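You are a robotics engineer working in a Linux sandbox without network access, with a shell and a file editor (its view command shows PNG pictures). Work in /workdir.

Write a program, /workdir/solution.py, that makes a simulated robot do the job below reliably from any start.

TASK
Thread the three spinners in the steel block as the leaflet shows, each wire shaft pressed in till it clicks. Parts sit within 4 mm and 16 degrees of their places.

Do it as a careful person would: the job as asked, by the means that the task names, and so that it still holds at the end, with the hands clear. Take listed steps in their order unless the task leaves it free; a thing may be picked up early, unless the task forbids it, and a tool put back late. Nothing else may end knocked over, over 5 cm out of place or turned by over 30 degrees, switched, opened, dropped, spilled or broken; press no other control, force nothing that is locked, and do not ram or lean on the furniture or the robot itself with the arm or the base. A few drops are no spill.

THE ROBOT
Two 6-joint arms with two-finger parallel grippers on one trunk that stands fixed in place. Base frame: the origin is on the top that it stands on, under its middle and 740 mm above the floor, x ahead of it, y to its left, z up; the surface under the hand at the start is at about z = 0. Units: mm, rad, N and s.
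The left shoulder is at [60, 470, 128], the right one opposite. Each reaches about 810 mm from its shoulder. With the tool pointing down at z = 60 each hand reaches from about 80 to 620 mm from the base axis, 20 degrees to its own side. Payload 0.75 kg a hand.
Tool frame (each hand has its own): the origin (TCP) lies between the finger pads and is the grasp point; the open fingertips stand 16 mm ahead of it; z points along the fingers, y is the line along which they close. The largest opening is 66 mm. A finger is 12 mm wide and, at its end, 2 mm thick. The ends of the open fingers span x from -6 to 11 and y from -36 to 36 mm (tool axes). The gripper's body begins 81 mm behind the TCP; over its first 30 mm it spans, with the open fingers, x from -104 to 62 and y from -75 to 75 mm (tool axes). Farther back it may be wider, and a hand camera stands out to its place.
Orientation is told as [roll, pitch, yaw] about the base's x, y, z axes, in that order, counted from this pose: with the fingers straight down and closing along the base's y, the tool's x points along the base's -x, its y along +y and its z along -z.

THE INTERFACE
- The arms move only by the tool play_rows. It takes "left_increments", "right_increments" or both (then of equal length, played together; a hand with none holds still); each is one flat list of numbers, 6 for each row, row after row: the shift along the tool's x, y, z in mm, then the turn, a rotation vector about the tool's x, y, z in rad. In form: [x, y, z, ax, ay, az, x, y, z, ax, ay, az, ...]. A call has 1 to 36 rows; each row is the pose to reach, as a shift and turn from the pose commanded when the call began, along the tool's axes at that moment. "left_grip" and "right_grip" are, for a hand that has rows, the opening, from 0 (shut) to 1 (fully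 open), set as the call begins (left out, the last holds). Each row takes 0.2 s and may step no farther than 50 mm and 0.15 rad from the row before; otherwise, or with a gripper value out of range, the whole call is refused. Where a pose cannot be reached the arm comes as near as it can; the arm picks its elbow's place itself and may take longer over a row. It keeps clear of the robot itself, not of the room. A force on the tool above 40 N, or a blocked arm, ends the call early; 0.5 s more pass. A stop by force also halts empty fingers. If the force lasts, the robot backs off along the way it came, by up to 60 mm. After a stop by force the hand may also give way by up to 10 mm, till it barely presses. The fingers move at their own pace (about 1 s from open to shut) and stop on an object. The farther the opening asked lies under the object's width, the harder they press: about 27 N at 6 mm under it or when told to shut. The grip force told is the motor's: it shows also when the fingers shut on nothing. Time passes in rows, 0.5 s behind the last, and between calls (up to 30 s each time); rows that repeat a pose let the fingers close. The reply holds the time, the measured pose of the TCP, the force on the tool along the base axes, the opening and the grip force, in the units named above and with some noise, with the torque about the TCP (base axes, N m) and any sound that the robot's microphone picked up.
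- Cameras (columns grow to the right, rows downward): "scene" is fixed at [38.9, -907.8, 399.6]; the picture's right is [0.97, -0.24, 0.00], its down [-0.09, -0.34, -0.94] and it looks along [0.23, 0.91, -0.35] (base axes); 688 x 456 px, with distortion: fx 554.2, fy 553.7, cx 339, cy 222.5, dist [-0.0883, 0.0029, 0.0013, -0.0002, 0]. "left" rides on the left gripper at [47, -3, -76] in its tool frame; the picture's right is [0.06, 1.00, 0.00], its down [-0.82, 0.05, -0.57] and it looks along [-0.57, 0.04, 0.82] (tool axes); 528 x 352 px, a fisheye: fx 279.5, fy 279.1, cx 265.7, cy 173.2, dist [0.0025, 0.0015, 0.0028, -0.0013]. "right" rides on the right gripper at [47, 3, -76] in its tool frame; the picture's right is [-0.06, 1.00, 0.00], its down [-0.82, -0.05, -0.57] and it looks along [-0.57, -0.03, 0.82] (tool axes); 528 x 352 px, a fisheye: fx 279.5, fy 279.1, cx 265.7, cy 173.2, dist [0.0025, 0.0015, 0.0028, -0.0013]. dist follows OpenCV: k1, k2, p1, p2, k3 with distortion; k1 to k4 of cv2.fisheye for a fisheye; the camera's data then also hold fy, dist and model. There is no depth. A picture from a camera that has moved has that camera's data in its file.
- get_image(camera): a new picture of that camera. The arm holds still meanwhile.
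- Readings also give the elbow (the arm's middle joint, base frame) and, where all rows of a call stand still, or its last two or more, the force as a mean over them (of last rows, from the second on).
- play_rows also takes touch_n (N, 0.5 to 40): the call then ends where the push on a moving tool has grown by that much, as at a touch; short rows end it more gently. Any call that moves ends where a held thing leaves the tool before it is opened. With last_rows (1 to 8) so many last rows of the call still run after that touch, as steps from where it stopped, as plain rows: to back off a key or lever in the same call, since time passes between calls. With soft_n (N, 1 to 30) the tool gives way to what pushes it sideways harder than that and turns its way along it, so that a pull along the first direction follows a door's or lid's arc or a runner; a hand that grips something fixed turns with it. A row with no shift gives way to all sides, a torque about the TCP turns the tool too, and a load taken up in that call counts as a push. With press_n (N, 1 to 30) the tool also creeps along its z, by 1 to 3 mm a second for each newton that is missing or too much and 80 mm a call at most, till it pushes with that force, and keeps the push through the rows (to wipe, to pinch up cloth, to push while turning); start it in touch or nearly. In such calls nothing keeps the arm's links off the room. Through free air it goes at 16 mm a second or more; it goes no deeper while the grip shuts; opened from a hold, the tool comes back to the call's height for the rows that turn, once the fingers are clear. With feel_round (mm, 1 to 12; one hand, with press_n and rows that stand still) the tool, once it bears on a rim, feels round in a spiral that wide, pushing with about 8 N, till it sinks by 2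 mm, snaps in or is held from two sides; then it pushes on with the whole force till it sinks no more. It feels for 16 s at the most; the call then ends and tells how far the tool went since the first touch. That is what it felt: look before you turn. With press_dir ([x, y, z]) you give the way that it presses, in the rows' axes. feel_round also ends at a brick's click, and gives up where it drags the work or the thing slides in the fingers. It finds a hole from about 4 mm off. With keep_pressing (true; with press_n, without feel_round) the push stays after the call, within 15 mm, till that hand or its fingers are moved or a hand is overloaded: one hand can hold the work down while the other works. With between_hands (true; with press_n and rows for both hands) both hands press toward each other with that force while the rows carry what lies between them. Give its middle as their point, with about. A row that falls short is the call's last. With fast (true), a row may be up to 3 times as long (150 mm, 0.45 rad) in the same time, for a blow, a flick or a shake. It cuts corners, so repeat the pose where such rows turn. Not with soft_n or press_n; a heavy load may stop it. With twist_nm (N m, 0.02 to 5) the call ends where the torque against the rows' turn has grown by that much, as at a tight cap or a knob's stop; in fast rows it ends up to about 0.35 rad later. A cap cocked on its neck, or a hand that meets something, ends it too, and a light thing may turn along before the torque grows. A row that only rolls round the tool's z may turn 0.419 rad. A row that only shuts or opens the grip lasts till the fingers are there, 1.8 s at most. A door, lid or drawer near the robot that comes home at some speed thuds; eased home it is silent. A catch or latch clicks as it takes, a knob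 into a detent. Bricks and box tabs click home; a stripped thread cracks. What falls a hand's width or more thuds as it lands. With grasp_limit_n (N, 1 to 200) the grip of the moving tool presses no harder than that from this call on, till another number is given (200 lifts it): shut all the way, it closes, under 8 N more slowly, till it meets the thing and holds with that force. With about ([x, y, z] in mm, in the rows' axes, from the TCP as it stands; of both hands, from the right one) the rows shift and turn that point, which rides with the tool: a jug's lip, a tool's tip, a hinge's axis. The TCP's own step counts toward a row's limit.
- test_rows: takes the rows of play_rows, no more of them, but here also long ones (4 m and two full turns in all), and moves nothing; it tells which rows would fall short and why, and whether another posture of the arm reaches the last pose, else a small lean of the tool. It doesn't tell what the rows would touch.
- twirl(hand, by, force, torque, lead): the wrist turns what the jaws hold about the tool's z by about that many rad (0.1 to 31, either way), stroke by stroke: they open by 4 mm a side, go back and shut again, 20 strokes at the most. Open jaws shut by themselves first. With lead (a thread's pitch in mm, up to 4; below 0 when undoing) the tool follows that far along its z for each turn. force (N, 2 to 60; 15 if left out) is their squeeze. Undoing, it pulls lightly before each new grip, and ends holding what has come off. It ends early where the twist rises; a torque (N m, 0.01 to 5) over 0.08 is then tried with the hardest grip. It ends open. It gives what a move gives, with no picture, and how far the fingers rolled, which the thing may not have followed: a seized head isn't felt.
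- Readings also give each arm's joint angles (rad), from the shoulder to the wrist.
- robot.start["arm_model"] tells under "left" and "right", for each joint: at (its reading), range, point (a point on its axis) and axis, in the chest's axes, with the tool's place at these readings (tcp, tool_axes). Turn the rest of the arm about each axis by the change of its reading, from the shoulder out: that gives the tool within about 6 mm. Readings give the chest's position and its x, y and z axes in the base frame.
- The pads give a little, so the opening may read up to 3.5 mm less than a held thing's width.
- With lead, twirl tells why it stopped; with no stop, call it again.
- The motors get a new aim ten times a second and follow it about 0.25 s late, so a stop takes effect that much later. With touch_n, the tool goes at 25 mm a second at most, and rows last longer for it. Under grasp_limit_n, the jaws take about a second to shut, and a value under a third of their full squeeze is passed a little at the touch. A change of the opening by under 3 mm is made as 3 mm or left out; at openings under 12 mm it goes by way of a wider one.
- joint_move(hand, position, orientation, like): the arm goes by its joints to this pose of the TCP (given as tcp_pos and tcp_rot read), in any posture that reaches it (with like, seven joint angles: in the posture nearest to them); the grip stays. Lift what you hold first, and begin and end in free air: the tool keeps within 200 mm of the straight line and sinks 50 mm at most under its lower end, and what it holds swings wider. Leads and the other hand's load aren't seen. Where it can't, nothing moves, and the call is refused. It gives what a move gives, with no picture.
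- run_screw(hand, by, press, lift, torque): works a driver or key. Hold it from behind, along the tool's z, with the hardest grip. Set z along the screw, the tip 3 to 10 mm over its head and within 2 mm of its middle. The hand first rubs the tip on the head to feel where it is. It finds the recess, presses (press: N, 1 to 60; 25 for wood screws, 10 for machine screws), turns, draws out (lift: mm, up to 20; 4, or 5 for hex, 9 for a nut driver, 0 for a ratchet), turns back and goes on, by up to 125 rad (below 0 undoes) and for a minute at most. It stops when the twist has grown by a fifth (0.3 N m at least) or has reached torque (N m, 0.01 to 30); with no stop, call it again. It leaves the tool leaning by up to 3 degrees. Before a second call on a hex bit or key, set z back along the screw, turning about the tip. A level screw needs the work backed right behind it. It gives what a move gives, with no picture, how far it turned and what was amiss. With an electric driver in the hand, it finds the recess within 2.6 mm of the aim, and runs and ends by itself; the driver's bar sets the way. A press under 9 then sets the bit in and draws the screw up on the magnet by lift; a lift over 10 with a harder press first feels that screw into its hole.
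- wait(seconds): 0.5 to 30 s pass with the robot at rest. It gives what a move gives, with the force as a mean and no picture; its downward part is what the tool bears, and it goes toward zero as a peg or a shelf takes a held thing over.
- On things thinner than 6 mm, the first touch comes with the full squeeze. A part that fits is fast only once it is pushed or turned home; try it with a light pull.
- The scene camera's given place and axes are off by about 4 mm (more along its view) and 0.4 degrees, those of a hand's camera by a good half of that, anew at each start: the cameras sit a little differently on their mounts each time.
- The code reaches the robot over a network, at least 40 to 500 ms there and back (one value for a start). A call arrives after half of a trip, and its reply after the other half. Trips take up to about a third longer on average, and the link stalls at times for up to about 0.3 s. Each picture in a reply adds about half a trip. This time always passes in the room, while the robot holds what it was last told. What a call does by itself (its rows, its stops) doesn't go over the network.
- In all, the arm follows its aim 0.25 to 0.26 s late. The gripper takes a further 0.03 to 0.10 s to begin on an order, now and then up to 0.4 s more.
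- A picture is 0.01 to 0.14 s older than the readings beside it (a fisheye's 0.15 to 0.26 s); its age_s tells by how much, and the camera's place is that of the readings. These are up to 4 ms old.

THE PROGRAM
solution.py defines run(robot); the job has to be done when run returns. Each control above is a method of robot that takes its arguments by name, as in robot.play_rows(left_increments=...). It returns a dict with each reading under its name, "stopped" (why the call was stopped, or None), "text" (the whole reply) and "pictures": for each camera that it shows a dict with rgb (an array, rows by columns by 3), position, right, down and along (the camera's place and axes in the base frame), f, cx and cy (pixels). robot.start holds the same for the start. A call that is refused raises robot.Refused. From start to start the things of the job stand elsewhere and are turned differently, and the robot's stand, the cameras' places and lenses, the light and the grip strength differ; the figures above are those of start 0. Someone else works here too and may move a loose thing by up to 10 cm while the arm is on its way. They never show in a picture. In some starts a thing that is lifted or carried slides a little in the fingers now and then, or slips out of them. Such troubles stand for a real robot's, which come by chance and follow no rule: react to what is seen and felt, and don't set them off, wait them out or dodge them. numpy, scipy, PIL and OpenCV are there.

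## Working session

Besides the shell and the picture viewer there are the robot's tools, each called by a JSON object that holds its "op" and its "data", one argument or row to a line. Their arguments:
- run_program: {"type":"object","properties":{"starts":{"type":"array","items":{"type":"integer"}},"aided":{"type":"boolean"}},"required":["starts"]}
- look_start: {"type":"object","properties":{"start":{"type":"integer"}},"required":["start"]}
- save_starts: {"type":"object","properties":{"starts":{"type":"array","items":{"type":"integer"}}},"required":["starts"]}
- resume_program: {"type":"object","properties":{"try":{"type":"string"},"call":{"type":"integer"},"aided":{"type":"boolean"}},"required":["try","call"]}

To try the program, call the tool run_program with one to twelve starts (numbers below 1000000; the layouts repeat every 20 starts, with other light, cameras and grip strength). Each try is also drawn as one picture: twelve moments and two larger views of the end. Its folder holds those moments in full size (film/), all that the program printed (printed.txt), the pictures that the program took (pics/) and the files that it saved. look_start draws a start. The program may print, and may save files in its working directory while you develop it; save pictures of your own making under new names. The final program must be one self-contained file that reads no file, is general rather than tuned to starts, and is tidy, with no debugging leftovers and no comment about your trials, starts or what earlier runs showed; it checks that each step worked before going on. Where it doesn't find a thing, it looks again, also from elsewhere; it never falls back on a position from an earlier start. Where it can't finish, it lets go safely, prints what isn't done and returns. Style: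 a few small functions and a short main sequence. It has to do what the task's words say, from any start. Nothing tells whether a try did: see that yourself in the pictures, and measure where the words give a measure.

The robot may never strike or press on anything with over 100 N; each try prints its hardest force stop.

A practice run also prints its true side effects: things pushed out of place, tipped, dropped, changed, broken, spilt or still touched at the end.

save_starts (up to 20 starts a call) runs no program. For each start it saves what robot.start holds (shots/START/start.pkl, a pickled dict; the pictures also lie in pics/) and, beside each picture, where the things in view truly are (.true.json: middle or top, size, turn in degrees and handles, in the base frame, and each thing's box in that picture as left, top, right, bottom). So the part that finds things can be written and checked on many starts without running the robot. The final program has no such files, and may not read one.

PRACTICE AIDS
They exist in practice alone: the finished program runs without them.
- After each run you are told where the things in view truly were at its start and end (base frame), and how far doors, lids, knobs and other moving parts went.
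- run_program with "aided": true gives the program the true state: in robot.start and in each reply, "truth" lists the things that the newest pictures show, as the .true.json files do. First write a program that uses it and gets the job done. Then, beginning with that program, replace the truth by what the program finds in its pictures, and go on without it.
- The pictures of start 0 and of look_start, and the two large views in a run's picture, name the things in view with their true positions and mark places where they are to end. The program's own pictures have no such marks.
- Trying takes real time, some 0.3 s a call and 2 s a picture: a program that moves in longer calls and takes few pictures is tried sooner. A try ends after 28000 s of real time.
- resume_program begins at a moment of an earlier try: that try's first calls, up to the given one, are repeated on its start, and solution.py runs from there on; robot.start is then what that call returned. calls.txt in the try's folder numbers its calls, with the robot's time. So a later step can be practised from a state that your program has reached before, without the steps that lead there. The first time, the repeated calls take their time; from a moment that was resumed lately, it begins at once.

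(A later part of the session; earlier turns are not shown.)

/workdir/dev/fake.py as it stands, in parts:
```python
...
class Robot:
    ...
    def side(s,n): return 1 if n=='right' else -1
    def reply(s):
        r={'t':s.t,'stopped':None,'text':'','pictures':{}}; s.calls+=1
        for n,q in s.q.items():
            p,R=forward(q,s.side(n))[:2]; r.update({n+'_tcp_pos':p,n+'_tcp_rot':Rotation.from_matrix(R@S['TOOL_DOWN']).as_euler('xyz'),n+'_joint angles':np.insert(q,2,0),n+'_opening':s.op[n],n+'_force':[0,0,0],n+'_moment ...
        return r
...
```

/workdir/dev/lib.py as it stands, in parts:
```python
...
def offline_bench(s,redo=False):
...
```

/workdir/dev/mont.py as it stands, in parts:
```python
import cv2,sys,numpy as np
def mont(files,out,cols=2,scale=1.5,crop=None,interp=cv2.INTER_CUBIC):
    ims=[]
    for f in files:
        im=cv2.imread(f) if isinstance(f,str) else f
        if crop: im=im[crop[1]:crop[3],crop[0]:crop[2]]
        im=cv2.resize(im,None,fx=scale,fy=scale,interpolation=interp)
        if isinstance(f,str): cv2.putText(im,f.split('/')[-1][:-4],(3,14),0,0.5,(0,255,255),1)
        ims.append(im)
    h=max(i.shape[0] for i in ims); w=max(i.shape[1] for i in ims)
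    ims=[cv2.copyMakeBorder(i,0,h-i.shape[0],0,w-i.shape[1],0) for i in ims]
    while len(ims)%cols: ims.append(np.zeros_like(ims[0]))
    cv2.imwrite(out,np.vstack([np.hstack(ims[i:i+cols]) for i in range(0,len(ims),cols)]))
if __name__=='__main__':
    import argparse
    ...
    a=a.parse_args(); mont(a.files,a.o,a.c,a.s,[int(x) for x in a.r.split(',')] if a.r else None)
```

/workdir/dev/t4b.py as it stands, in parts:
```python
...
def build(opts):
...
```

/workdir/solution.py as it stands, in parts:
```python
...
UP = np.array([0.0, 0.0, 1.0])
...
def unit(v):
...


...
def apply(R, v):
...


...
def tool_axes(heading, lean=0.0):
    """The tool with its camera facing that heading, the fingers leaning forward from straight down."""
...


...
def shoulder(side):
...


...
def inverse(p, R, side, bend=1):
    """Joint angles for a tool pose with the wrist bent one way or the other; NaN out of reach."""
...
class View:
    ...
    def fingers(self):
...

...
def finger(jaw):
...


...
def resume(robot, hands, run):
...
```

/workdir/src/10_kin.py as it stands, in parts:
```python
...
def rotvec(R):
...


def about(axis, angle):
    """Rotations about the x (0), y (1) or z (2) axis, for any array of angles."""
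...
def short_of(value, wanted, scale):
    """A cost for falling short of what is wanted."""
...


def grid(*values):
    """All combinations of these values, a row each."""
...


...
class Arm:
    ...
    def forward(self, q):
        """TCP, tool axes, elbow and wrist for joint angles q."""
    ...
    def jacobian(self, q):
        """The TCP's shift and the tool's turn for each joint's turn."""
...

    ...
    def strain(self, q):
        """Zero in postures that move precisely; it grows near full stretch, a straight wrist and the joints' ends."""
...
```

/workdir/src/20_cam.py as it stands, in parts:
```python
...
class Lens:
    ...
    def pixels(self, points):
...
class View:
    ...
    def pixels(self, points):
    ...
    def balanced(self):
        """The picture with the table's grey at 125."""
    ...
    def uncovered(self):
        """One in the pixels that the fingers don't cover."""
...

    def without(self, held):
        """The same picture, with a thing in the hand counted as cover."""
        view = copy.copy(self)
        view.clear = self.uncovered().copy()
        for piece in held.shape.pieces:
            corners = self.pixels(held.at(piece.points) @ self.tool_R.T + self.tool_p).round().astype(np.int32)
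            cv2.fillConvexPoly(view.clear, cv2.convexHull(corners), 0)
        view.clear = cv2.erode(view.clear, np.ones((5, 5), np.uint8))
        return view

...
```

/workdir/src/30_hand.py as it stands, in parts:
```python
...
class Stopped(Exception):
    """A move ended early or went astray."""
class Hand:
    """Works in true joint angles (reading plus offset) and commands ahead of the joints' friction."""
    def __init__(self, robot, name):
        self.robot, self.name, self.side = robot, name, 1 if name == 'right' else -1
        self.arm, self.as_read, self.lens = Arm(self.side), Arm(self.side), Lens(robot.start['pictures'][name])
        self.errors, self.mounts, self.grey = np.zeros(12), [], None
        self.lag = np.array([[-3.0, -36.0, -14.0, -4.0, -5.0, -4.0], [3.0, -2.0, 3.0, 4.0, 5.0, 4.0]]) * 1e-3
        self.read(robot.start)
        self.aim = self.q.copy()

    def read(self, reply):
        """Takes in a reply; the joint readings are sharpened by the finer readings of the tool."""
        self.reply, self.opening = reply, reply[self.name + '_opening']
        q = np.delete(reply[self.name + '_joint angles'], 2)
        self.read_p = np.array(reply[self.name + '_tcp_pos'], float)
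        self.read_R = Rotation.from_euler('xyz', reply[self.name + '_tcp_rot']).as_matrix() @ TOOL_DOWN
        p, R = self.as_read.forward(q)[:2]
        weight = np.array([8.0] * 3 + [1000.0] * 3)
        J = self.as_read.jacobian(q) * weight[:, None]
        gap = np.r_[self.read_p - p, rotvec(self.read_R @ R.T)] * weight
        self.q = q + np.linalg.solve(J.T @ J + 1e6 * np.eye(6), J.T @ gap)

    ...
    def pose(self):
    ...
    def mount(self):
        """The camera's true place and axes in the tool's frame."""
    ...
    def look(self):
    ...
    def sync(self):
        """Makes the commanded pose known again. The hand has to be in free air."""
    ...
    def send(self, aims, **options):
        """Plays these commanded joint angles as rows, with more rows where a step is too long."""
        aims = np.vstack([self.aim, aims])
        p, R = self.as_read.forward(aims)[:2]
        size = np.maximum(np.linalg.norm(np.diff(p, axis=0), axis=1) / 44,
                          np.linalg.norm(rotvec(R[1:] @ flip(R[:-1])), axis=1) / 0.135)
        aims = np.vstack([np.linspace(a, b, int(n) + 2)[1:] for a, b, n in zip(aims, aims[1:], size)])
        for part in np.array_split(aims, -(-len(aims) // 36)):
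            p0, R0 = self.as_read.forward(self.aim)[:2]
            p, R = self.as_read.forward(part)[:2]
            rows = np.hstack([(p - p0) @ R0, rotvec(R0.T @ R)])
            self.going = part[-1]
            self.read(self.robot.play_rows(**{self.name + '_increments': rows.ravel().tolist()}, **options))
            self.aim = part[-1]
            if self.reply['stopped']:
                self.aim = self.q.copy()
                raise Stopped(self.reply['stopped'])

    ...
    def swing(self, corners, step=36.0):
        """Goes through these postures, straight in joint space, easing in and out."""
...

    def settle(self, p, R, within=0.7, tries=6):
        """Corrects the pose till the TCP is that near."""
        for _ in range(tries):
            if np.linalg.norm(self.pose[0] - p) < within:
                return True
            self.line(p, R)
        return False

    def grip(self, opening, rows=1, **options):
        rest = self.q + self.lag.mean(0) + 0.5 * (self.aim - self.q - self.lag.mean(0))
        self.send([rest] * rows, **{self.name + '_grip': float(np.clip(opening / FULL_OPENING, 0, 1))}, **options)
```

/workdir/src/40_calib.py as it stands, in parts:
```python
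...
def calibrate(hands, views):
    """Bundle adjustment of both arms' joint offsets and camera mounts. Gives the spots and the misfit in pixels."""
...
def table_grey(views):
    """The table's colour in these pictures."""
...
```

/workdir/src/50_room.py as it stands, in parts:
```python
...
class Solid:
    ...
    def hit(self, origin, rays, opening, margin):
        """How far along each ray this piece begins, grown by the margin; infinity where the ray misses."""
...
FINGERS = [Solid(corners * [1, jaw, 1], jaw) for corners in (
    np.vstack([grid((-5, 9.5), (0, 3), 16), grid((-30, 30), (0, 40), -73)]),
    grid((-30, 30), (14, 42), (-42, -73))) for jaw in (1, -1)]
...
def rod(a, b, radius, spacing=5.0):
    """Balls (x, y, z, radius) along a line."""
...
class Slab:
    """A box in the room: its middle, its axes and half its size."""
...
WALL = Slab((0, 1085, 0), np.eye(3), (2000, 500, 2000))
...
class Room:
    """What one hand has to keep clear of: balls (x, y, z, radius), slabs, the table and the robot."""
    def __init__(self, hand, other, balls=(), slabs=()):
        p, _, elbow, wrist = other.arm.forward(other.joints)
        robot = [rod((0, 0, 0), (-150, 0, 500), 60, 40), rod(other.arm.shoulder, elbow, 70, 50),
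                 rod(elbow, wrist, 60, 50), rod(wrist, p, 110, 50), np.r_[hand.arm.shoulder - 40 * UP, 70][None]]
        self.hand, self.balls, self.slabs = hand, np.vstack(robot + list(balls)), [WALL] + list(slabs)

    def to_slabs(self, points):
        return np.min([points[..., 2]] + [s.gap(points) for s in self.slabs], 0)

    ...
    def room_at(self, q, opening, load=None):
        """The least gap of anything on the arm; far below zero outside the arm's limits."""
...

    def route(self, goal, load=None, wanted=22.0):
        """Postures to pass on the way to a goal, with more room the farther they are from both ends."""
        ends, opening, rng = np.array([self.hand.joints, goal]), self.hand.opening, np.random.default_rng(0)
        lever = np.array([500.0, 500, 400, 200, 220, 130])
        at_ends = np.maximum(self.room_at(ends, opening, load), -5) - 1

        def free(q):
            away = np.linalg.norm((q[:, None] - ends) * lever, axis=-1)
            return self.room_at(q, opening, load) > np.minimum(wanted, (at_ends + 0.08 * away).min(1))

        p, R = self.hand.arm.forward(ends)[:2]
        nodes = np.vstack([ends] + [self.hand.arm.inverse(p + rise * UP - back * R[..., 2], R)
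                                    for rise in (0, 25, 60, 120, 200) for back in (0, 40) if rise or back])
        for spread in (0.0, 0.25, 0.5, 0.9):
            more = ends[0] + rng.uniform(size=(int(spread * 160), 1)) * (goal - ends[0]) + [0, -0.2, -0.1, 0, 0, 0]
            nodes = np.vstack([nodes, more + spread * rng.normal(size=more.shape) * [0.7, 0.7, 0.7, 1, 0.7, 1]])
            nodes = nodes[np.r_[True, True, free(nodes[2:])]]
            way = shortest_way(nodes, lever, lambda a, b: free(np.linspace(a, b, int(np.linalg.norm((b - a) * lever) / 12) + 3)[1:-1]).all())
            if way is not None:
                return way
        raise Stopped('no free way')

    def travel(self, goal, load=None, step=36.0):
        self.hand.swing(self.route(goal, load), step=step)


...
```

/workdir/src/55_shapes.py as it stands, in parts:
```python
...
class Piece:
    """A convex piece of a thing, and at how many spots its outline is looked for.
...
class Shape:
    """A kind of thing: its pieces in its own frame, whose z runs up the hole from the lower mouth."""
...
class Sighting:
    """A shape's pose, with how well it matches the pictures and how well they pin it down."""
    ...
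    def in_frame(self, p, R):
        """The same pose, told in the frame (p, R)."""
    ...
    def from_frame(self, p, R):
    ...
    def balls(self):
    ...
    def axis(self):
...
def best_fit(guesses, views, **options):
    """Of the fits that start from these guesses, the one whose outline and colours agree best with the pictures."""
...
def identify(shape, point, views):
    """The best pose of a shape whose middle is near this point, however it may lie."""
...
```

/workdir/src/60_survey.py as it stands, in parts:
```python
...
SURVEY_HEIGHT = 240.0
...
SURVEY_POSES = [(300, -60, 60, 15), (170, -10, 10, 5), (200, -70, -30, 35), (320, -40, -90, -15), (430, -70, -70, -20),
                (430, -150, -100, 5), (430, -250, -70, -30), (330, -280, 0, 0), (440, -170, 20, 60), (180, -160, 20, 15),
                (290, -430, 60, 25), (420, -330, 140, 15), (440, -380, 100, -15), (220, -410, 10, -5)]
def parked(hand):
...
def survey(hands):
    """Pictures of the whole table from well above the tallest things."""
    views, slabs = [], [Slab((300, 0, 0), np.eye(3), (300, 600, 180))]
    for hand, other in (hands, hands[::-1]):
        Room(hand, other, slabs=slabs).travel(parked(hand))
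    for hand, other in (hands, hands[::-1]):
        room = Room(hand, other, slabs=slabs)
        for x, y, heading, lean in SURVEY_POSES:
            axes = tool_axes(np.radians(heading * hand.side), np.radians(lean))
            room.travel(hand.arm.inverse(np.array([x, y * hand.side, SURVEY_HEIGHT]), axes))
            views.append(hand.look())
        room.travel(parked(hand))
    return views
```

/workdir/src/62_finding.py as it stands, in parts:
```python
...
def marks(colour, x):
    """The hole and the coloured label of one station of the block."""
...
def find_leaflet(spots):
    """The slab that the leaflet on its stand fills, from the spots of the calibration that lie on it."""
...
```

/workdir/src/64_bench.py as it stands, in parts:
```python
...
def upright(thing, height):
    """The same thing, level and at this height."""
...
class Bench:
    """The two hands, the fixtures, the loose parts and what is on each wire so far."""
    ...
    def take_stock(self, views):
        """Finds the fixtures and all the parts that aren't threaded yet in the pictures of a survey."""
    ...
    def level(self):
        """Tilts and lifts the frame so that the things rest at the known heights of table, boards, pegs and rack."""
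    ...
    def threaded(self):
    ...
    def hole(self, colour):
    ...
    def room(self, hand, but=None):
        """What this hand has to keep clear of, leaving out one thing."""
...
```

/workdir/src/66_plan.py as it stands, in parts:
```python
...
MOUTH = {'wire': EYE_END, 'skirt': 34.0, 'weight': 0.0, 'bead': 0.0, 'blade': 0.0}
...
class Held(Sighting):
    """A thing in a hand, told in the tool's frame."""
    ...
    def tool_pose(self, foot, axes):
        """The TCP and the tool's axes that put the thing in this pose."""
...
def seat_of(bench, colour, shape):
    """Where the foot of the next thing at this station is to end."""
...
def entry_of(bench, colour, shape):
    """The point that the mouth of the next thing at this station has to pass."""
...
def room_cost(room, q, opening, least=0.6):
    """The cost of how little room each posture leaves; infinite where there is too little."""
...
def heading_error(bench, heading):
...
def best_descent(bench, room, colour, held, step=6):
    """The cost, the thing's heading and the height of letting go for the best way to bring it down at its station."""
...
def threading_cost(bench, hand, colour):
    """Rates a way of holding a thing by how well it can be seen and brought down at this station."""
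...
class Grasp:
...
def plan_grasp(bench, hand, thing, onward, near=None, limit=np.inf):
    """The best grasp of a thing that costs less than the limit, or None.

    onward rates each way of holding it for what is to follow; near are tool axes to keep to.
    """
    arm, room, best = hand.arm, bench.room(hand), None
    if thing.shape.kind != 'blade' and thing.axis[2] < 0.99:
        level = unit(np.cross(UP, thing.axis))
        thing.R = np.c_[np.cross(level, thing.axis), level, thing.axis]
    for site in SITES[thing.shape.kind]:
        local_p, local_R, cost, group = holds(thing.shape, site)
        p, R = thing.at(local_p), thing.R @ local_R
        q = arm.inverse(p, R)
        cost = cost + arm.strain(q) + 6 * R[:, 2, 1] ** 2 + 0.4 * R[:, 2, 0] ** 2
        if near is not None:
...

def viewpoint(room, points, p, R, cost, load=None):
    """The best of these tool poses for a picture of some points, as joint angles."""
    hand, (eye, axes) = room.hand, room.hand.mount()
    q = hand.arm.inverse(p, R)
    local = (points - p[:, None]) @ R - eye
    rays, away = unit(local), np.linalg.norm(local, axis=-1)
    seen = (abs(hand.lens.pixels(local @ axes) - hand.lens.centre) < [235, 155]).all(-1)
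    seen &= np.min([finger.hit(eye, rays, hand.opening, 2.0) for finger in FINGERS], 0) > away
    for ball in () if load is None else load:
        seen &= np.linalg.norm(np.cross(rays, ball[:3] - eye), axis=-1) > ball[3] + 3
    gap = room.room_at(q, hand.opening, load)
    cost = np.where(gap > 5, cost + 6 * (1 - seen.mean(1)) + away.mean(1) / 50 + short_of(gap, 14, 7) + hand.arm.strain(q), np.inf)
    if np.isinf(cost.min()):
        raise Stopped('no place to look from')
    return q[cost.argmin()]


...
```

```bash
cd /workdir && python3 - <<'E'
import re
def sub(f,a,b,n=1):
    s=open(f).read(); assert s.count(a)>=1,(f,a); open(f,'w').write(s.replace(a,b) if n==0 else s.replace(a,b,n))
# --- cameras
sub('src/20_cam.py','''    def without(self, held):''','''    def in_hand(self):
        """The same picture, told in the tool's frame."""
        view = copy.copy(self)
        view.even, view.clear = self.balanced(), self.uncovered()
        (view.p, view.R), view.tool_p, view.tool_R = self.hand.mount(), np.zeros(3), np.eye(3)
        return view

    def without(self, held):''')
# --- hand
sub('src/30_hand.py','''self.errors, self.mounts, self.grey = np.zeros(12), [], None
''','''self.errors, self.mounts, self.grey = np.zeros(12), [], None
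        self.held, self.clicked = None, False
''')
sub('src/30_hand.py','''        q = np.delete(reply[self.name + '_joint angles'], 2)
''','''        self.force = np.array(reply[self.name + '_force'], float)
        self.clicked |= any(line.startswith('heard') and ('snap' in line or 'click' in line)
                            for line in reply.get('text', '').splitlines())
        q = np.delete(reply[self.name + '_joint angles'], 2)
''')
sub('src/30_hand.py','''            self.going = part[-1]
''','''            self.going = part[-1]  #D
''')
s=open('src/30_hand.py').read()
a=s.index('    def settle('); b=s.index('    def grip(')
s=s[:a]+'''    def home_in(self, p, R, way, stops, within):
        """Comes up to a pose from this way, halting at each distance; again if it ends too far to the side."""
        for _ in range(4):
            for back in stops:
                self.line(p + back * way, R, step=6)
            if np.linalg.norm(np.cross(self.pose[0] - p, way)) < within:
                return
            stops = stops[-2:]

'''+s[b:]
open('src/30_hand.py','w').write(s)
# --- room: the load comes from the hand
sub('src/50_room.py','''    def route(self, goal, load=None, wanted=22.0):''','''    def route(self, goal, wanted=22.0):''')
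sub('src/50_room.py','''        lever = np.array([500.0, 500, 400, 200, 220, 130])
''','''        lever, load = np.array([500.0, 500, 400, 200, 220, 130]), self.hand.held and self.hand.held.load()
''')
sub('src/50_room.py','''    def travel(self, goal, load=None, step=36.0):
        self.hand.swing(self.route(goal, load), step=step)
''','''    def travel(self, goal):
        self.hand.swing(self.route(goal))

    def pictures_from(self, postures):
        views = []
        for q in postures:
            self.travel(q)
            views.append(self.hand.look())
        return views
''')
sub('src/60_survey.py','''        room = Room(hand, other, slabs=slabs)
        for x, y, heading, lean in SURVEY_POSES:
            axes = tool_axes(np.radians(heading * hand.side), np.radians(lean))
            room.travel(hand.arm.inverse(np.array([x, y * hand.side, SURVEY_HEIGHT]), axes))
            views.append(hand.look())
        room.travel(parked(hand))
''','''        room, (x, y, heading, lean) = Room(hand, other, slabs=slabs), np.array(SURVEY_POSES).T
        places = np.c_[x, y * hand.side, np.full(len(x), SURVEY_HEIGHT)]
        views += room.pictures_from(hand.arm.inverse(places, tool_axes(np.radians(heading * hand.side), np.radians(lean))))
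        room.travel(parked(hand))
''')
# --- viewpoints
s=open('src/66_plan.py').read()
a=s.index('def viewpoint(')
s=s[:a]+'''def viewing_costs(room, points, p, R):
    """Joint angles for these tool poses, and how poorly and how unsafely the camera sees some points from each."""
    hand, (eye, axes) = room.hand, room.hand.mount()
    q, load = hand.arm.inverse(p, R), hand.held and hand.held.load()
    local = (points - p[:, None]) @ R - eye
    rays, away = unit(local), np.linalg.norm(local, axis=-1)
    seen = (abs(hand.lens.pixels(local @ axes) - hand.lens.centre) < [235, 155]).all(-1)
    seen &= np.min([finger.hit(eye, rays, hand.opening, 2.0) for finger in FINGERS], 0) > away
    for ball in () if load is None else load:
        seen &= np.linalg.norm(np.cross(rays, ball[:3] - eye), axis=-1) > ball[3] + 3
    gap = room.room_at(q, hand.opening, load)
    cost = np.where(gap > 5, 6 * (1 - seen.mean(1)) + away.mean(1) / 50 + short_of(gap, 14, 7) + hand.arm.strain(q), np.inf)
    if np.isinf(cost.min()):
        raise Stopped('no place to look from')
    return q, cost


def viewpoints_beside(room, points, p, R):
    """Two postures near a pose and with its axes, from which some points are seen from different sides."""
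    aside = unit(R[:, 1] * [1, 1, 0])
    offsets = grid(np.arange(-60, 61, 20), np.arange(-48, 49, 12), (-30, -15, 0, 15, 35, 60, 100))
    places = p + offsets @ np.array([np.cross(aside, UP), aside, UP])
    q, cost = viewing_costs(room, points, places, R)
    cost = cost + np.linalg.norm(offsets, axis=1) / 70
    eyes = places + R @ room.hand.mount()[0] - points.mean(0)
    apart = np.linalg.norm(np.cross(unit(eyes)[:, None], unit(eyes)), axis=-1)
    round_it = abs(np.cross(unit(eyes)[:, None], unit(eyes))[..., 2])
    pairs = cost[:, None] + cost + short_of(apart, 0.55, 0.15) + short_of(round_it, 0.25, 0.1)
    return sorted(q[list(np.unravel_index(pairs.argmin(), pairs.shape))], key=lambda q: np.linalg.norm(q - room.hand.joints))


def side_view(room, thing):
    """A tool pose near the present posture for a picture of a thing from the side, as joint angles."""
    heading, lean, y, z = grid(np.radians(np.arange(0, 360, 15)), np.radians((20, 35, 50)), (-10, 10), (38, 60)).T
    R = tool_axes(heading, lean)
    q, cost = viewing_costs(room, few(thing.balls), thing.middle - apply(R, np.c_[0 * y + 15, y, z]), R)
    return q[np.argmin(cost + np.linalg.norm(np.nan_to_num(q) - room.hand.joints, axis=1) + (lean - 0.8) ** 2)]


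def few(balls):
    return balls[::len(balls) // 25 + 1, :3]
'''
open('src/66_plan.py','w').write(s)
E
cat > build.sh <<'E'
#!/bin/bash
# ./build.sh [devmain.py]  -> solution.py ; lines that end in #D are for development only
cd /workdir
if [ -n "$1" ]; then cat src/[0-8]*.py dev/devhook.py "$1" > solution.py; else cat src/[0-9]*.py | grep -v '#D$' > solution.py; fi
python3 -m py_compile solution.py && wc -l solution.py
E
```

```text
(no output)
```

```bash
cd /workdir && cat > src/70_picking.py <<'E'


# ---------------------------------------------------------------- picking up and laying down

CLOSE_BLURS = (8, 6, 4, 3, 2, 1.5, 1, 1)
LEAST_SCORE = 0.07
BACK_OFF = 26.0


def sharpen(thing, views):
    """Updates a thing's pose from close pictures."""
    shape, standing = thing.shape, thing.axis[2] > 0.98
    swivel = 0.005 if standing and shape.kind == 'bead' else 0.06 if standing else 0.2
    seen = best_fit([thing], views, shift=6.0, swivel=swivel, blurs=CLOSE_BLURS)
    if seen.score < 0.25:
        guesses = [Sighting(shape, thing.p + shift, thing.R) for shift in grid((-7, 0, 7), (-7, 0, 7), 0)]
        seen = best_fit(guesses + [identify(shape, thing.middle, views)], views, shift=6.0, swivel=swivel, blurs=CLOSE_BLURS)
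    note('  sharpen', shape, 'score %.2f match %.2f' % (seen.score, seen.match), 'moved', seen.middle - thing.middle, 'turned %.1f' % np.degrees(np.linalg.norm(rotvec(seen.R @ thing.R.T))), 'tilt %.1f' % np.degrees(np.arccos(min(seen.axis[2], 1))), 'low %.1f' % seen.at(shape.points)[:, 2].min(), fits=[(seen, views)])  #D
    if seen.score < LEAST_SCORE:
        raise Stopped(f'the {shape} is not where it was')
    thing.p, thing.R = seen.p, seen.R
    if shape is not WIRE and seen.axis[2] > 0.995:
        thing.R = upright(seen, 0).R
        thing.p = seen.middle - thing.R @ shape.middle


def sight_held(hand, views):
    """Updates the pose of the thing in the fingers, where it may have slid or swung."""
    held, views = hand.held, [view.in_hand() for view in views]
    up = unit(hand.pose[1][2] * [1, 0, 1])
    options = dict(axes=np.c_[np.cross([0, 1, 0], up), [0, 1, 0], up], blurs=CLOSE_BLURS)
    seen = best_fit([held], views, shift=(0.7, 0.6, 2.0), swivel=(0.06, 0.15, 0.1), **options)
    if seen.score < 0.75 * held.score or seen.score < 0.25:
        pivot = held.at(held.site.touch.mean(0))
        guesses = [Sighting(held.shape, pivot + R @ (held.p - pivot) - drop * up, R @ held.R)
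                   for R in about(1, np.radians((-50, -25, 0, 25, 50))) for drop in (0, 4)]
        other = best_fit(guesses, views, shift=(1.5, 0.6, 3.0), swivel=(0.06, 0.3, 0.1), **options)
        seen = other if other.score > 1.15 * seen.score else seen
    note('  held score %.2f match %.2f' % (seen.score, seen.match), 'moved', (seen.middle - held.middle) @ options['axes'], 'turned', np.degrees(rotvec(seen.R @ held.R.T)) @ options['axes'], 'y %.2f' % seen.at(held.site.touch.mean(0))[1], 'lean %.0f' % np.degrees(np.arctan2(-seen.axis[0], -seen.axis[2])), 'op', hand.opening, fits=[(seen, views)])  #D
    if hand.opening < 0.3 * held.site.width:
        raise Stopped(f'the {held.shape} has left the fingers')
    hand.held = Held(seen, held.site)


def close_on(bench, grasp):
    """Goes to a planned grasp and shuts the fingers on the thing."""
    hand, back = grasp.hand, -grasp.R[:, 2]
    bench.room(hand).travel(hand.arm.inverse(grasp.p + BACK_OFF * back, grasp.R))
    hand.home_in(grasp.p, grasp.R, back, (17, 9, 4, 0), 0.9)
    hand.grip(0, 6, grasp_limit_n=grasp.site.force)
    note('  shut', hand.opening, 'off', (hand.pose[0] - grasp.p) @ grasp.R, np.degrees(rotvec(grasp.R.T @ hand.pose[1])))  #D
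    if not -4 - 0.15 * grasp.site.width < hand.opening - grasp.site.width < 2:
        hand.grip(grasp.opening, 4)
        hand.line(grasp.p + BACK_OFF * back, grasp.R)
        raise Stopped(f'the fingers missed the {grasp.thing.shape}')
    held = Held(grasp.thing.in_frame(*hand.pose), grasp.site)
    held.p[1] -= held.at(grasp.site.touch.mean(0))[1]
    return held


def look_and_plan(bench, grasp, onward):
    """Looks at a thing from beside its grasp and plans the grasp anew."""
    hand, thing, views = grasp.hand, grasp.thing, []
    for _ in range(3):
        hand.grip(grasp.opening, 3)
        room = bench.room(hand)
        views += room.pictures_from(viewpoints_beside(room, few(thing.balls), grasp.p - grasp.R @ (10, 0, 32), grasp.R))
        sharpen(thing, views)
        before, grasp = grasp, plan_grasp(bench, hand, thing, onward, near=grasp.R)
        if grasp is None:
            raise Stopped(f'no way to grasp the {thing.shape}')
        note('  replanned', grasp)  #D
        if np.linalg.norm(rotvec(grasp.R @ before.R.T)) < 0.4:
            break
    if grasp.opening != before.opening:
        hand.grip(grasp.opening, 4)
    return grasp


def pick_up(bench, grasp, onward):
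    """Takes a loose thing and lifts it off whatever it is on."""
    grasp = look_and_plan(bench, grasp, onward)
    hand, thing = grasp.hand, grasp.thing
    hand.held = close_on(bench, grasp)
    bench.loose.remove(thing)
    balls = bench.room(hand).balls
    through = balls[np.linalg.norm(balls[:, :2] - thing.p[:2], axis=1) < 5]
    lift = max((through[:, 2] + through[:, 3]).max(initial=0) - thing.p[2] + 14, 32)
    hand.line(hand.pose[0] + lift * UP, grasp.R, step=7)
    sight_held(hand, [hand.look()])


def resting_places(bench, hand):
    """Poses on the bare table for the held thing, the likely best first: in free room, its top toward the shoulder."""
    held, room, arm = hand.held, bench.room(hand), hand.arm
    spots = grid(np.arange(150, 480, 30), np.arange(-480, 481, 30), 8)
    free = np.min([(np.linalg.norm(spots[:, None] - room.balls[::3, :3], axis=-1) - room.balls[::3, 3]).min(1)]
                  + [slab.gap(spots * [1, 1, 0]) for slab in room.slabs], 0)
    way = (arm.shoulder - spots)[:, :2]
    cost = short_of(free, 70, 20) + ((np.linalg.norm(way, axis=1) - 390) / 80) ** 2
    places = []
    for k in np.argsort(np.where(free > 35, cost, np.inf))[:14]:
        for tilt, _ in RESTS[held.shape.kind] + [(90, 0)] * (held.shape.kind == 'bead'):
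            swerve = np.radians(np.arange(-180, 180, 20))
            axes = about(2, np.arctan2(way[k, 1], way[k, 0]) + swerve + np.pi * (tilt < 0)) @ about(1, np.radians(tilt))
            middle = spots[k] * [1, 1, 0] + (1.5 - ((held.shape.points - held.shape.middle) @ axes[0, 2]).min()) * UP
            feet = middle - apply(axes, held.shape.middle)
            q = arm.inverse(*held.tool_pose(feet, axes))
            total = cost[k] + room_cost(room, q, held.site.width + 8, -2.0) + arm.strain(q) + (tilt != 0) * (1 + 2 * swerve ** 2)
            places += [(total[j], Sighting(held.shape, feet[j], axes[j])) for j in np.flatnonzero(np.isfinite(total))]
    return [place for _, place in sorted(places, key=lambda pair: pair[0])]


def lay_down(bench, hand, rate=None):
    """Puts the held thing on the bare table; rate gives the cost of going on from a place."""
    held, places = hand.held, resting_places(bench, hand)
    if not places:
        raise Stopped(f'no place to lay the {held.shape} down')
    place = min(places[:12:2], key=rate) if rate else places[0]
    p, R = held.tool_pose(place.p, place.R)
    note('  lay down', place.p, 'tilt %.0f' % np.degrees(np.arccos(place.axis[2])))  #D
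    bench.room(hand).travel(hand.arm.inverse(p + 25 * UP, R))
    for above in (12, 5, 0):
        hand.line(p + above * UP, R, step=4, learn=above > 0)
    bench.loose.append(held.from_frame(*hand.pose))
    let_go(hand, p - BACK_OFF * R[:, 2])


def let_go(hand, away):
    """Opens the fingers and draws the TCP back to this point."""
    held, hand.held = hand.held, None
    hand.grip(held.site.width + 10, 4)
    hand.line(away, step=7)


def best_grasp(bench, things, onward):
    """The best grasp of any of these things, with the nearer hand if that does well; onward gives a hand's rating."""
    best = None
    for hand in sorted(bench.hands, key=lambda h: min(np.linalg.norm(t.p - h.arm.shoulder) for t in things)):
        if best is None or best.cost > 5:
            for thing in things:
                best = plan_grasp(bench, hand, thing, onward(hand), limit=best.cost if best else 25) or best
    return best


def fetch(bench, colour, shape):
    """Gets a thing into a hand in a way that lets it be threaded; one that lies awkwardly is laid elsewhere first."""
    def onward(hand):
        return threading_cost(bench, hand, colour)

    def rate(place):
        grasp = best_grasp(bench, [place], onward)
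        return grasp.cost if grasp else np.inf

    for worst in (7.0, 11.0, 25.0):
        things = [thing for thing in bench.loose if thing.shape is shape]
        if not things:
            raise Stopped(f'no {shape} in sight')
        grasp = best_grasp(bench, things, onward)
        note(' plan', grasp)  #D
        shift = None if grasp and grasp.cost < worst else best_grasp(bench, things, lambda hand: lambda held: 0.0)
        if shift and not (grasp and grasp.cost < shift.cost + 2):
            note(' shift', shift)  #D
            pick_up(bench, shift, lambda held: 0.0)
            lay_down(bench, shift.hand, rate)
            bench.room(shift.hand).travel(parked(shift.hand))
        elif grasp:
            pick_up(bench, grasp, onward(grasp.hand))
            return grasp.hand
        else:
            break
    raise Stopped(f'no way to grasp the {shape}')
E
cat > src/72_threading.py <<'E'


# ---------------------------------------------------------------- threading

JOINT_STIFFNESS = np.array([60.0, 200, 400, 20, 135, 10]) * 1e3
# Where to try, ahead of and beside the place that the pictures give.
SEARCH = [(0, 0), (0, 0), (1.6, 0), (-1.6, 0), (3.2, 0), (-3.2, 0), (0, 1.6), (0, -1.6)]


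def target_of(bench, colour):
    """What to look for at a station: its hole and label, or the free end of its wire."""
    if not bench.stacks[colour]:
        return Sighting(Shape('hole', colour, marks(colour, STATIONS[colour])), bench.block.p, bench.block.R)
    wire = bench.stacks[colour][0]
    bare = max(seat_of(bench, colour, WEIGHT)[2] - wire.p[2] + 1, WIRE_TIP - 50)
    return Sighting(Shape('tip', colour, [Piece([bare * UP, WIRE_TIP * UP], 'steel', 30)]), wire.p, wire.R)


def plan_descent(bench, hand, colour):
    """The held thing's axes on the way down at this station, and how far above its seat to let go."""
    cost, heading, above = best_descent(bench, bench.room(hand), colour, hand.held)
    note('  descent cost %.1f heading %.0f above %.0f' % (cost, np.degrees(heading_error(bench, heading)), above))  #D
    if np.isinf(cost):
        raise Stopped(f'no way to bring the {hand.held.shape} down as it is held')
    return about(2, heading), above


def take_aim(bench, hand, colour, axes):
    """Looks at the station from two sides, and updates its place and that of the thing in the fingers."""
    room, shape, target = bench.room(hand), hand.held.shape, target_of(bench, colour)
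    p, R = hand.held.tool_pose(entry_of(bench, colour, shape) + (12 - min(MOUTH[shape.kind], 0)) * UP, axes)
    points = target.at(target.shape.pieces[0].points[::6] if shape is WIRE else np.linspace(*target.shape.points, 6))
    views = room.pictures_from(viewpoints_beside(room, points, p, R))
    sight_held(hand, views)
    views = [view.without(hand.held) for view in views]
    seen = fit(target, views, (3.0, 3.0, 0.7 if shape is WIRE else 0.01), (1e-3, 1e-3, 0.02), CLOSE_BLURS)
    note('  target match %.2f' % seen.match, 'moved', seen.middle - target.middle, 'spread', seen.spread[:3], fits=[(seen, views)])  #D
    if seen.match < 0.2 or seen.spread[:2].max() > 1.0:
        raise Stopped(f'the {colour} {target.shape.kind} is not where it was')
    if shape is WIRE:
        bench.block = upright(seen, seen.p[2])
    for thing in bench.stacks[colour]:
        thing.p = thing.p + (seen.middle - target.middle) * [1, 1, 0]


def enter(hand, mouth, axes):
    """Lowers the mouth of the held thing through this point; tells whether it went in, and rises again if not."""
    p, R = hand.held.tool_pose(mouth - MOUTH[hand.held.shape.kind] * UP, axes)
    hand.home_in(p + 2.5 * UP, R, UP, (8, 3.5, 0), 0.7)
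    note('  hover', hand.pose[0] - p)  #D
    for depth in (1.5, 4.5, 8):
        hand.line(p - depth * UP, R, step=1.6, learn=False)
        note('   depth', depth, hand.pose[0] - p + depth * UP)  #D
        if np.linalg.norm(hand.pose[0] - p + depth * UP) > 2.6:
            break
    else:
        sight_held(hand, [hand.look()])
        thing = hand.held.from_frame(*hand.pose)
        note('   apart', np.cross(mouth - thing.p, thing.axis))  #D
        if np.linalg.norm(np.cross(mouth - thing.p, thing.axis)) < 3.2 and thing.axis[2] > 0.97:
            return True
    hand.line(p + (14 + max(MOUTH[hand.held.shape.kind], 0)) * UP, R, step=4, learn=False)
    return False


def press_home(hand):
    """Pushes straight down, ever harder, till the wire clicks; the joints are loaded in step so that the hand stays put."""
    rest, (p, R), idle = hand.aim, hand.pose, hand.force
    per_newton, drift = -hand.arm.jacobian(hand.joints)[2] / JOINT_STIFFNESS, np.zeros(6)
    for push in range(4, 50, 3):
        aim = rest + push * per_newton + drift
        hand.send([(hand.aim + aim) / 2, aim, aim])
        note('   push', push, hand.pose[0] - p, np.degrees(rotvec(hand.pose[1] @ R.T)), 'F', hand.force - idle, 'raw %.0f' % np.linalg.norm(hand.force), hand.clicked)  #D
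        if hand.clicked or np.linalg.norm(hand.force) > 35:
            break
        drift += 0.8 * np.nan_to_num(hand.arm.inverse(np.r_[p[:2], hand.pose[0][2]], R) - hand.joints)
    hand.send(np.linspace(hand.aim, hand.q + hand.lag.mean(0), 4)[1:])


def put_on(bench, hand, colour):
    """Brings the held thing onto its wire, or a wire into its hole, lowers it to its seat and lets go."""
    shape = hand.held.shape
    for k, (ahead, aside) in enumerate(SEARCH):
        axes, above = plan_descent(bench, hand, colour)
        if k < 2 or k % 2 == 0:
            take_aim(bench, hand, colour, axes)
            axes, above = plan_descent(bench, hand, colour)
        entry, kind = entry_of(bench, colour, shape), shape.kind
        p, R = hand.held.tool_pose(entry + (max(18, 8 + MOUTH[kind]) - MOUTH[kind]) * UP, axes)
        bench.room(hand).travel(hand.arm.inverse(p, R))
        hand.clicked = False
        if enter(hand, entry + ahead * unit(np.cross(R[:, 1], UP)) + aside * R[:, 1], axes):
            break
        sight_held(hand, [hand.look()])
    else:
        raise Stopped(f'the {shape} does not go in')
    start, seat = hand.pose[0], seat_of(bench, colour, shape)
    p = start + seat + above * UP - hand.held.from_frame(*hand.pose).p
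    p[:2] = start[:2]
    hand.line(p + 3 * UP if start[2] > p[2] + 6 else start, R, step=7, learn=False)
    hand.line(p, R, step=2, learn=False)
    note('  seated', hand.pose[0] - p, hand.opening)  #D
    if shape is WIRE:
        press_home(hand)
        let_go(hand, hand.pose[0] - BACK_OFF * R[:, 2])
    else:
        let_go(hand, np.r_[p[:2], max(start[2], p[2]) + 12])


def on_station(bench, hand, colour, shape):
    """Looks for a shape at a station, on its seat or anywhere above it."""
    seat, views = seat_of(bench, colour, shape), []
    top = seat[2] if shape is WIRE else entry_of(bench, colour, shape)[2] - MOUTH[shape.kind]
    headings = np.radians(np.arange(0, 360, 30 if shape.kind == 'blade' else 360)) - heading_error(bench, 0.0)
    for heights in ([seat[2]], np.arange(seat[2], top + 6, 6)):
        room, spot = bench.room(hand), Sighting(shape, seat + (np.mean(heights) - seat[2]) * UP, about(2, headings[0]))
        room.balls = np.vstack([room.balls, rod(spot.p, np.r_[seat[:2], top + 30], 6)] + [Sighting(shape, seat, R).balls[::3] for R in about(2, headings)])
        p, R = hand.arm.forward(side_view(room, spot))[:2]
        views += room.pictures_from(viewpoints_beside(room, few(spot.balls), p, R))
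        guesses = [Sighting(shape, np.r_[seat[:2], z], R) for z in heights for R in about(2, headings)]
        rough = sorted((fit(g, views, (1, 1, 5), (0.05, 0.05, 0.3), (8, 5, 3, 1.5)) for g in guesses), key=lambda s: -s.match)
        seen = best_fit(rough[:4], views, shift=(1, 1, 5), swivel=(0.05, 0.05, 0.3), blurs=(3, 2, 1.5, 1, 1))
        note('  on station score %.2f match %.2f' % (seen.score, seen.match), 'off', seen.p - seat, 'tilt %.1f' % np.degrees(np.arccos(min(seen.axis[2], 1))), 'heading %.1f' % np.degrees(heading_error(bench, np.arctan2(seen.R[1, 0], seen.R[0, 0]))), fits=[(seen, views)])  #D
        if seen.score > 1.5 * LEAST_SCORE and np.linalg.norm((seen.p - seat)[:2]) < 4:
            return seen
    return None
E
cat > dev/devhook.py <<'E'
import pickle, time, traceback, os
np.set_printoptions(precision=1, suppress=True, linewidth=250, floatmode='fixed')
SHOTS, LOG, FITS, POINTS, NOW = [], [], [], [], [0.0, 0]
LOGFILE = open('log.txt', 'w')
def note(*words, fits=()):
    print('%5.0f' % NOW[0], *words, *['#%d' % (len(FITS) + k) for k in range(len(fits))], file=LOGFILE, flush=True)
    for seen, views in fits:
        FITS.append(dict(shape=seen.shape.kind + ' ' + seen.shape.colour, points=seen.shape.points, p=seen.p.copy(), R=seen.R.copy(), score=seen.score, views=[(v.number, v.p.copy(), v.R.copy(), v.tool_p.copy(), v.tool_R.copy()) for v in views], word=str(words[0])))
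def grasp_text(g):
    held = g.thing.in_frame(g.p, g.R)
    return '%s %s at %s tilt %.0f cost %.1f w%.0f op%.0f lean %.0f slant %.0f pad %s' % (g.hand.name, g.thing.shape, g.thing.p, np.degrees(np.arccos(min(g.thing.axis[2], 1))), g.cost, g.site.width, g.opening, np.degrees(np.arctan2(-held.axis[0], -held.axis[2])), np.degrees(np.arccos(-g.R[2, 2])), held.at(g.site.touch.mean(0))[::2])
Grasp.__str__ = grasp_text
_look = Hand.look
def _look2(self):
    v = _look(self); v.number = len(SHOTS); NOW[1] += 1
    SHOTS.append(dict(side=self.side, read=v.read, opening=v.opening, t=NOW[0]))
    return v
Hand.look = _look2
_read = Hand.read
def _logged(self, reply):
    _read(self, reply)
    if reply['t'] != NOW[0]: NOW[:] = reply['t'], NOW[1] + 1
    for line in reply.get('text', '').splitlines():
        if line.startswith(('heard', 'stopped')): note('   >>', line)
    LOG.append(dict(side=self.side, t=reply['t'], q=self.q.copy(), aim=getattr(self, 'going', self.q).copy(), F=np.r_[reply[self.name + '_force'], reply[self.name + '_moment']], lag=self.lag.copy(), op=self.opening, gf=reply[self.name + '_gripper_force']))
Hand.read = _logged
_init = Hand.__init__
def _init2(self, robot, name):
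    robot.start.setdefault('pictures', {})
    if name not in robot.start['pictures']: robot.start['pictures'][name] = dict(f=279.5, fy=279.1, cx=265.7, cy=173.2, dist=[0.0025, 0.0015, 0.0028, -0.0013])
    _init(self, robot, name)
Hand.__init__ = _init2
SHAPES = {str(x): x for st in STEPS for x in st.values()}
SHAPES.update({str(BOARD): BOARD, str(BLOCK): BLOCK})
def state_of(b):
    f = lambda x: (str(x.shape), x.p.copy(), x.R.copy())
    return dict(t=NOW[0], hands={h.side: dict(errors=h.errors, mounts=list(h.mounts), grey=h.grey, lag=h.lag.copy(), aim=h.aim.copy(), lens=h.lens.__dict__, arm=dict(h.arm.__dict__)) for h in b.hands},
                stacks={c: [f(x) for x in s] for c, s in b.stacks.items()}, loose=[f(x) for x in b.loose], boards={s: f(x) for s, x in b.boards.items()}, block=b.block and f(b.block), leaflet=b.leaflet and b.leaflet.__dict__)
def checkpoint(b): POINTS.append(state_of(b))
def dump(b): pickle.dump(dict(shots=SHOTS, log=LOG, fits=FITS, points=POINTS, last=state_of(b)), open('D.pkl', 'wb'))
def restore(b, S):
    g = lambda x: Sighting(SHAPES[x[0]], x[1], x[2])
    for h in b.hands:
        d = dict(S['hands'][h.side]); h.lens.__dict__.update(d.pop('lens')); h.arm.__dict__.update(d.pop('arm')); h.__dict__.update(d); h.going = h.aim
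    b.stacks = {c: [g(x) for x in s] for c, s in S['stacks'].items()}; b.loose = [g(x) for x in S['loose']]; b.boards = {s: g(x) for s, x in S['boards'].items()}; b.block = g(S['block'])
    b.leaflet = Slab(S['leaflet']['middle'], S['leaflet']['axes'], S['leaflet']['half'])
def resumed(robot, b):
    if robot.start['t'] < 5: return False
    S = min(pickle.load(open('/workdir/runs/%s/D.pkl' % open('/workdir/dev/resume.txt').read().strip(), 'rb'))['points'], key=lambda S: abs(S['t'] - robot.start['t']))
    note('resumed', S['t'], robot.start['t']); restore(b, S); return True
E
cat > src/80_job.py <<'E'


# ---------------------------------------------------------------- the job

def get_ready(bench):
    """Surveys the table, calibrates both arms on its pictures and finds the things."""
    for hand in bench.hands:
        hand.sync()
    views = survey(bench.hands)
    spots, misfit = calibrate(bench.hands, views)
    for hand in bench.hands:
        hand.grey = table_grey([view for view in views if view.hand is hand])
    bench.leaflet = find_leaflet(spots)
    bench.take_stock(views)
    bench.level()
    note('ready: misfit %.2f' % misfit, len(spots), len(bench.loose))  #D


def add_part(bench, colour, shape):
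    hand = fetch(bench, colour, shape)
    put_on(bench, hand, colour)
    seen = on_station(bench, hand, colour, shape)
    if seen is None:
        raise Stopped('not on station')
    bench.stacks[colour].append(upright(seen, seen.p[2]) if shape is WIRE else seen)
    bench.room(hand).travel(parked(hand))
E
cat > dev/m8.py <<'E'
def run(robot):
    bench = Bench((Hand(robot, 'left'), Hand(robot, 'right')))
    try:
        if not resumed(robot, bench): get_ready(bench)
        for k, step in enumerate(STEPS):
            for colour in sorted(step, key=lambda c: -np.linalg.norm(bench.hole(c) - bench.hands[0].arm.shoulder)):
                if len(bench.stacks[colour]) <= k:
                    checkpoint(bench); note('=====', colour, step[colour], 'cpu %.0f' % time.process_time())
                    add_part(bench, colour, step[colour])
    except Exception:
        note(traceback.format_exc())
    finally:
        dump(bench)
E
python3 - <<'E'
def sub(f,a,b):
    s=open(f).read(); assert a in s,(f,a); open(f,'w').write(s.replace(a,b,1))
sub('/workdir/src/50_room.py','''[WALL] + list(slabs)
''','''[WALL] + list(slabs)
        self.sunk = 0.0
''')
sub('/workdir/src/50_room.py','''        return np.min([points[..., 2]] +''','''        points = points + self.sunk * UP
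        return np.min([points[..., 2]] +''')
sub('/workdir/src/66_plan.py','''    if thing.shape.kind != 'blade' and thing.axis[2] < 0.99:''','''    room.sunk = np.clip(-room.to_slabs(thing.at(thing.shape.points)).min(), 0, 3)
    if thing.shape.kind != 'blade' and thing.axis[2] < 0.99:''')
E
./build.sh dev/m8.py
```

```text
1765 solution.py
```

```bash
cd /workdir/dev && cat > dry.py <<'E'
"""kinematic dry run of the whole job on surveyed layouts: python3 dry.py 0 1 2 (log in /tmp/dry/log.txt)"""
import sys,os,pickle,time,traceback,numpy as np
os.makedirs('/tmp/dry%s'%sys.argv[1],exist_ok=True); os.chdir('/tmp/dry%s'%sys.argv[1])
sys.path.insert(0,'/workdir/dev')
import lib, fake
S=fake.S
def ffit(g,views,*a,**k):
    s=S['Sighting'](g.shape,g.p,g.R); s.match=s.score=.5; s.spread=np.full(6,.1); return s
S['fit']=ffit; S['best_fit']=lambda gs,views,**k: ffit(gs[0],views)
S['View'].balanced=lambda s:None; S['View'].without=lambda s,h:s; S['View'].uncovered=lambda s:None
S['Hand'].learn_lag=lambda *a:None
_c=S['close_on']
def close_on(b,g): g.hand.robot.width=g.site.width-1; return _c(b,g)
S['close_on']=close_on
def press(h): h.clicked=True
S['press_home']=press
class R2(fake.Robot):
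    def play_rows(s,**k):
        for n in s.q:
            if k.get(n+'_grip')==0: k[n+'_grip']=s.width/66
        return super().play_rows(**k)
for s in map(int,sys.argv[1:]):
    ob,D=lib.offline_bench(s); st=S['state_of']
    r=R2({h.name:lib.parked(h)-h.errors[:6] for h in ob.hands}); hands=S['Hand'](r,'left'),S['Hand'](r,'right'); b=S['Bench'](hands)
    for h,o in zip(ob.hands,hands): h.lag=np.zeros((2,6)); h.aim=o.q; h.lens=o.lens
    S['restore'](b,st(ob)); t=time.time(); S['note']('######## layout',s); out=[]
    for h in hands: h.mounts=[np.median(h.mounts,0)]*2000
    for k,step in enumerate(S['STEPS']):
        for colour in sorted(step,key=lambda c:-np.linalg.norm(b.hole(c)-b.hands[0].arm.shoulder)):
            S['note']('=====',colour,step[colour],'%.0f'%(time.time()-t))
            try: S['add_part'](b,colour,step[colour])
            except S['Stopped'] as e:
                tb=traceback.extract_tb(e.__traceback__); out.append('%s@%s: %s %s'%(step[colour],colour,e,[f.name for f in tb[2:]])); S['note'](traceback.format_exc())
                sh=step[colour]
                if not any(h.held for h in hands) and sum(x.shape is sh for x in b.loose+b.threaded())==sum(x is sh for st_ in S['STEPS'] for x in st_.values()): b.loose.remove([x for x in b.loose if x.shape is sh][0])
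                if len(b.stacks[colour])<=k: b.stacks[colour].append(S['Sighting'](sh,S['seat_of'](b,colour,sh),S['about'](2,-S['heading_error'](b,0.))))
                for h in hands: h.held=None; r.q[h.name]=S['parked'](h)-h.errors[:6]
                for h in hands: h.read(r.reply()); h.aim=h.q
    print(s,'%.0fs calls %d pics %d t %.0f'%(time.time()-t,r.calls,r.pics,r.t),*out,sep='\n   ' if out else ' ',flush=True)
E
timeout 570 python3 dry.py 9 2>&1 | tail -20; head -40 /tmp/dry9/log.txt | cut -c1-220; grep ===== /tmp/dry9/log.txt | tr '\n' ' ' | tr -s ' '
```

```text
9
   260s calls 476 pics 127 t 1024
   brass weight@purple: no free way ['on_station', 'pictures_from', 'travel', 'route']
   brass weight@green: no free way ['on_station', 'pictures_from', 'travel', 'route']
   brass weight@orange: no free way ['put_on', 'take_aim', 'pictures_from', 'travel', 'route']
   white bead@purple: no free way ['on_station', 'pictures_from', 'travel', 'route']
   yellow bead@green: no free way ['on_station', 'pictures_from', 'travel', 'route']
   black bead@orange: no free way ['on_station', 'pictures_from', 'travel', 'route']
   purple bead@purple: no free way ['on_station', 'pictures_from', 'travel', 'route']
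   gold blade@green: no free way ['on_station', 'pictures_from', 'travel', 'route']
   red bead@green: no free way ['on_station', 'pictures_from', 'travel', 'route']
   white bead@orange: no free way ['on_station', 'pictures_from', 'travel', 'route']
   red bead@purple: no free way ['on_station', 'pictures_from', 'travel', 'route']
    0 ######## layout 9
    0 ===== purple steel wire 0
    0  plan left steel wire at [ 411.6  302.1   31.2] tilt 1 cost 2.0 w8 op22 lean 50 slant 50 pad [  8.0  16.0]
   10   sharpen steel wire score 0.50 match 0.50 moved [ 0.0  0.0  0.0] turned 0.0 tilt 0.5 low 28.1 #0
   10   replanned left steel wire at [ 411.6  302.1   31.2] tilt 1 cost 2.0 w8 op22 lean 50 slant 50 pad [  8.0  16.0]
   20   shut 7.5 off [ 0.0 -0.0 -0.0] [ 0.0  0.0 -0.0]
   22   held score 0.50 match 0.50 moved [ 0.0  0.0  0.0] turned [ 0.0  0.0  0.0] y 0.00 lean 50 op 7.5 #1
   22   descent cost 1.7 heading 0 above 1
   33   held score 0.50 match 0.50 moved [ 0.0  0.0  0.0] turned [ 0.0  0.0  0.0] y 0.00 lean 50 op 7.5 #2
   33   target match 0.50 moved [ 0.0  0.0  0.0] spread [ 0.1  0.1  0.1] #3
   33   descent cost 1.7 heading 0 above 1
   39   hover [ 0.1  0.1  2.5]
   41    depth 1.5 [ 0.1  0.1  0.0]
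   43    depth 4.5 [ 0.1  0.1  0.0]
   45    depth 8 [ 0.2 -0.1  0.3]
   45   held score 0.50 match 0.50 moved [ 0.0  0.0  0.0] turned [ 0.0  0.0  0.0] y 0.00 lean 50 op 7.5 #4
   45    apart [ 0.1  0.3 -0.0]
   48   seated [ 0.0  0.0  0.0] 7.5
   55   on station score 0.50 match 0.50 off [ 0.0  0.0  0.0] tilt 0.0 heading 0.0 #5
   61 ===== green steel wire 15
   61  plan left steel wire at [ 419.2  240.5   31.0] tilt 1 cost 2.0 w8 op22 lean 50 slant 50 pad [  8.0  16.0]
   70   sharpen steel wire score 0.50 match 0.50 moved [ 0.0  0.0  0.0] turned 0.0 tilt 0.5 low 28.0 #6
   70   replanned left steel wire at [ 419.2  240.5   31.0] tilt 1 cost 2.0 w8 op22 lean 50 slant 50 pad [  8.0  16.0]
   80   shut 7.5 off [ 0.0  0.0 -0.0] [-0.0  0.0 -0.0]
   82   held score 0.50 match 0.50 moved [ 0.0  0.0  0.0] turned [ 0.0  0.0  0.0] y 0.00 lean 50 op 7.5 #7
   82   descent cost 1.7 heading 0 above 1
   94   held score 0.50 match 0.50 moved [ 0.0  0.0  0.0] turned [ 0.0  0.0  0.0] y 0.00 lean 50 op 7.5 #8
   94   target match 0.50 moved [ 0.0  0.0  0.0] spread [ 0.1  0.1  0.1] #9
   94   descent cost 1.7 heading 0 above 1
  101   hover [ 0.1  0.1  2.5]
  103    depth 1.5 [ 0.2  0.1  0.0]
  104    depth 4.5 [ 0.2  0.1  0.0]
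  106    depth 8 [ 0.3 -0.1  0.2]
  106   held score 0.50 match 0.50 moved [ 0.0  0.0  0.0] turned [ 0.0  0.0  0.0] y 0.00 lean 50 op 7.5 #10
  106    apart [ 0.1  0.3 -0.0]
  110   seated [ 0.0  0.0  0.0] 7.5
  117   on station score 0.50 match 0.50 off [ 0.0  0.0  0.0] tilt 0.0 heading 0.0 #11
  122 ===== orange steel wire 28
  122  plan left steel wire at [ 426.6  178.8   31.2] tilt 1 cost 2.0 w8 op22 lean 50 slant 50 pad [  8.0  16.0]
  131   sharpen steel wire score 0.50 match 0.50 moved [ 0.0  0.0  0.0] turned 0.0 tilt 0.5 low 28.2 #12
 0 ===== purple steel wire 0 61 ===== green steel wire 15 122 ===== orange steel wire 28 184 ===== purple purple skirt 48 250 ===== green green skirt 53 315 ===== orange orange skirt 57 385 ===== purple brass weight 77 437 ===== green brass weight 87 488 ===== orange brass weight 99 508 ===== purple white bead 126 558 ===== green yellow bead 137 607 ===== orange black bead 149 659 ===== purple purple bead 162 709 ===== green gold blade 172 756 ===== orange gold blade 189 812 ===== purple silver blade 204 877 ===== green red bead 221 927 ===== orange white bead 236 976 ===== purple red bead 249 
```

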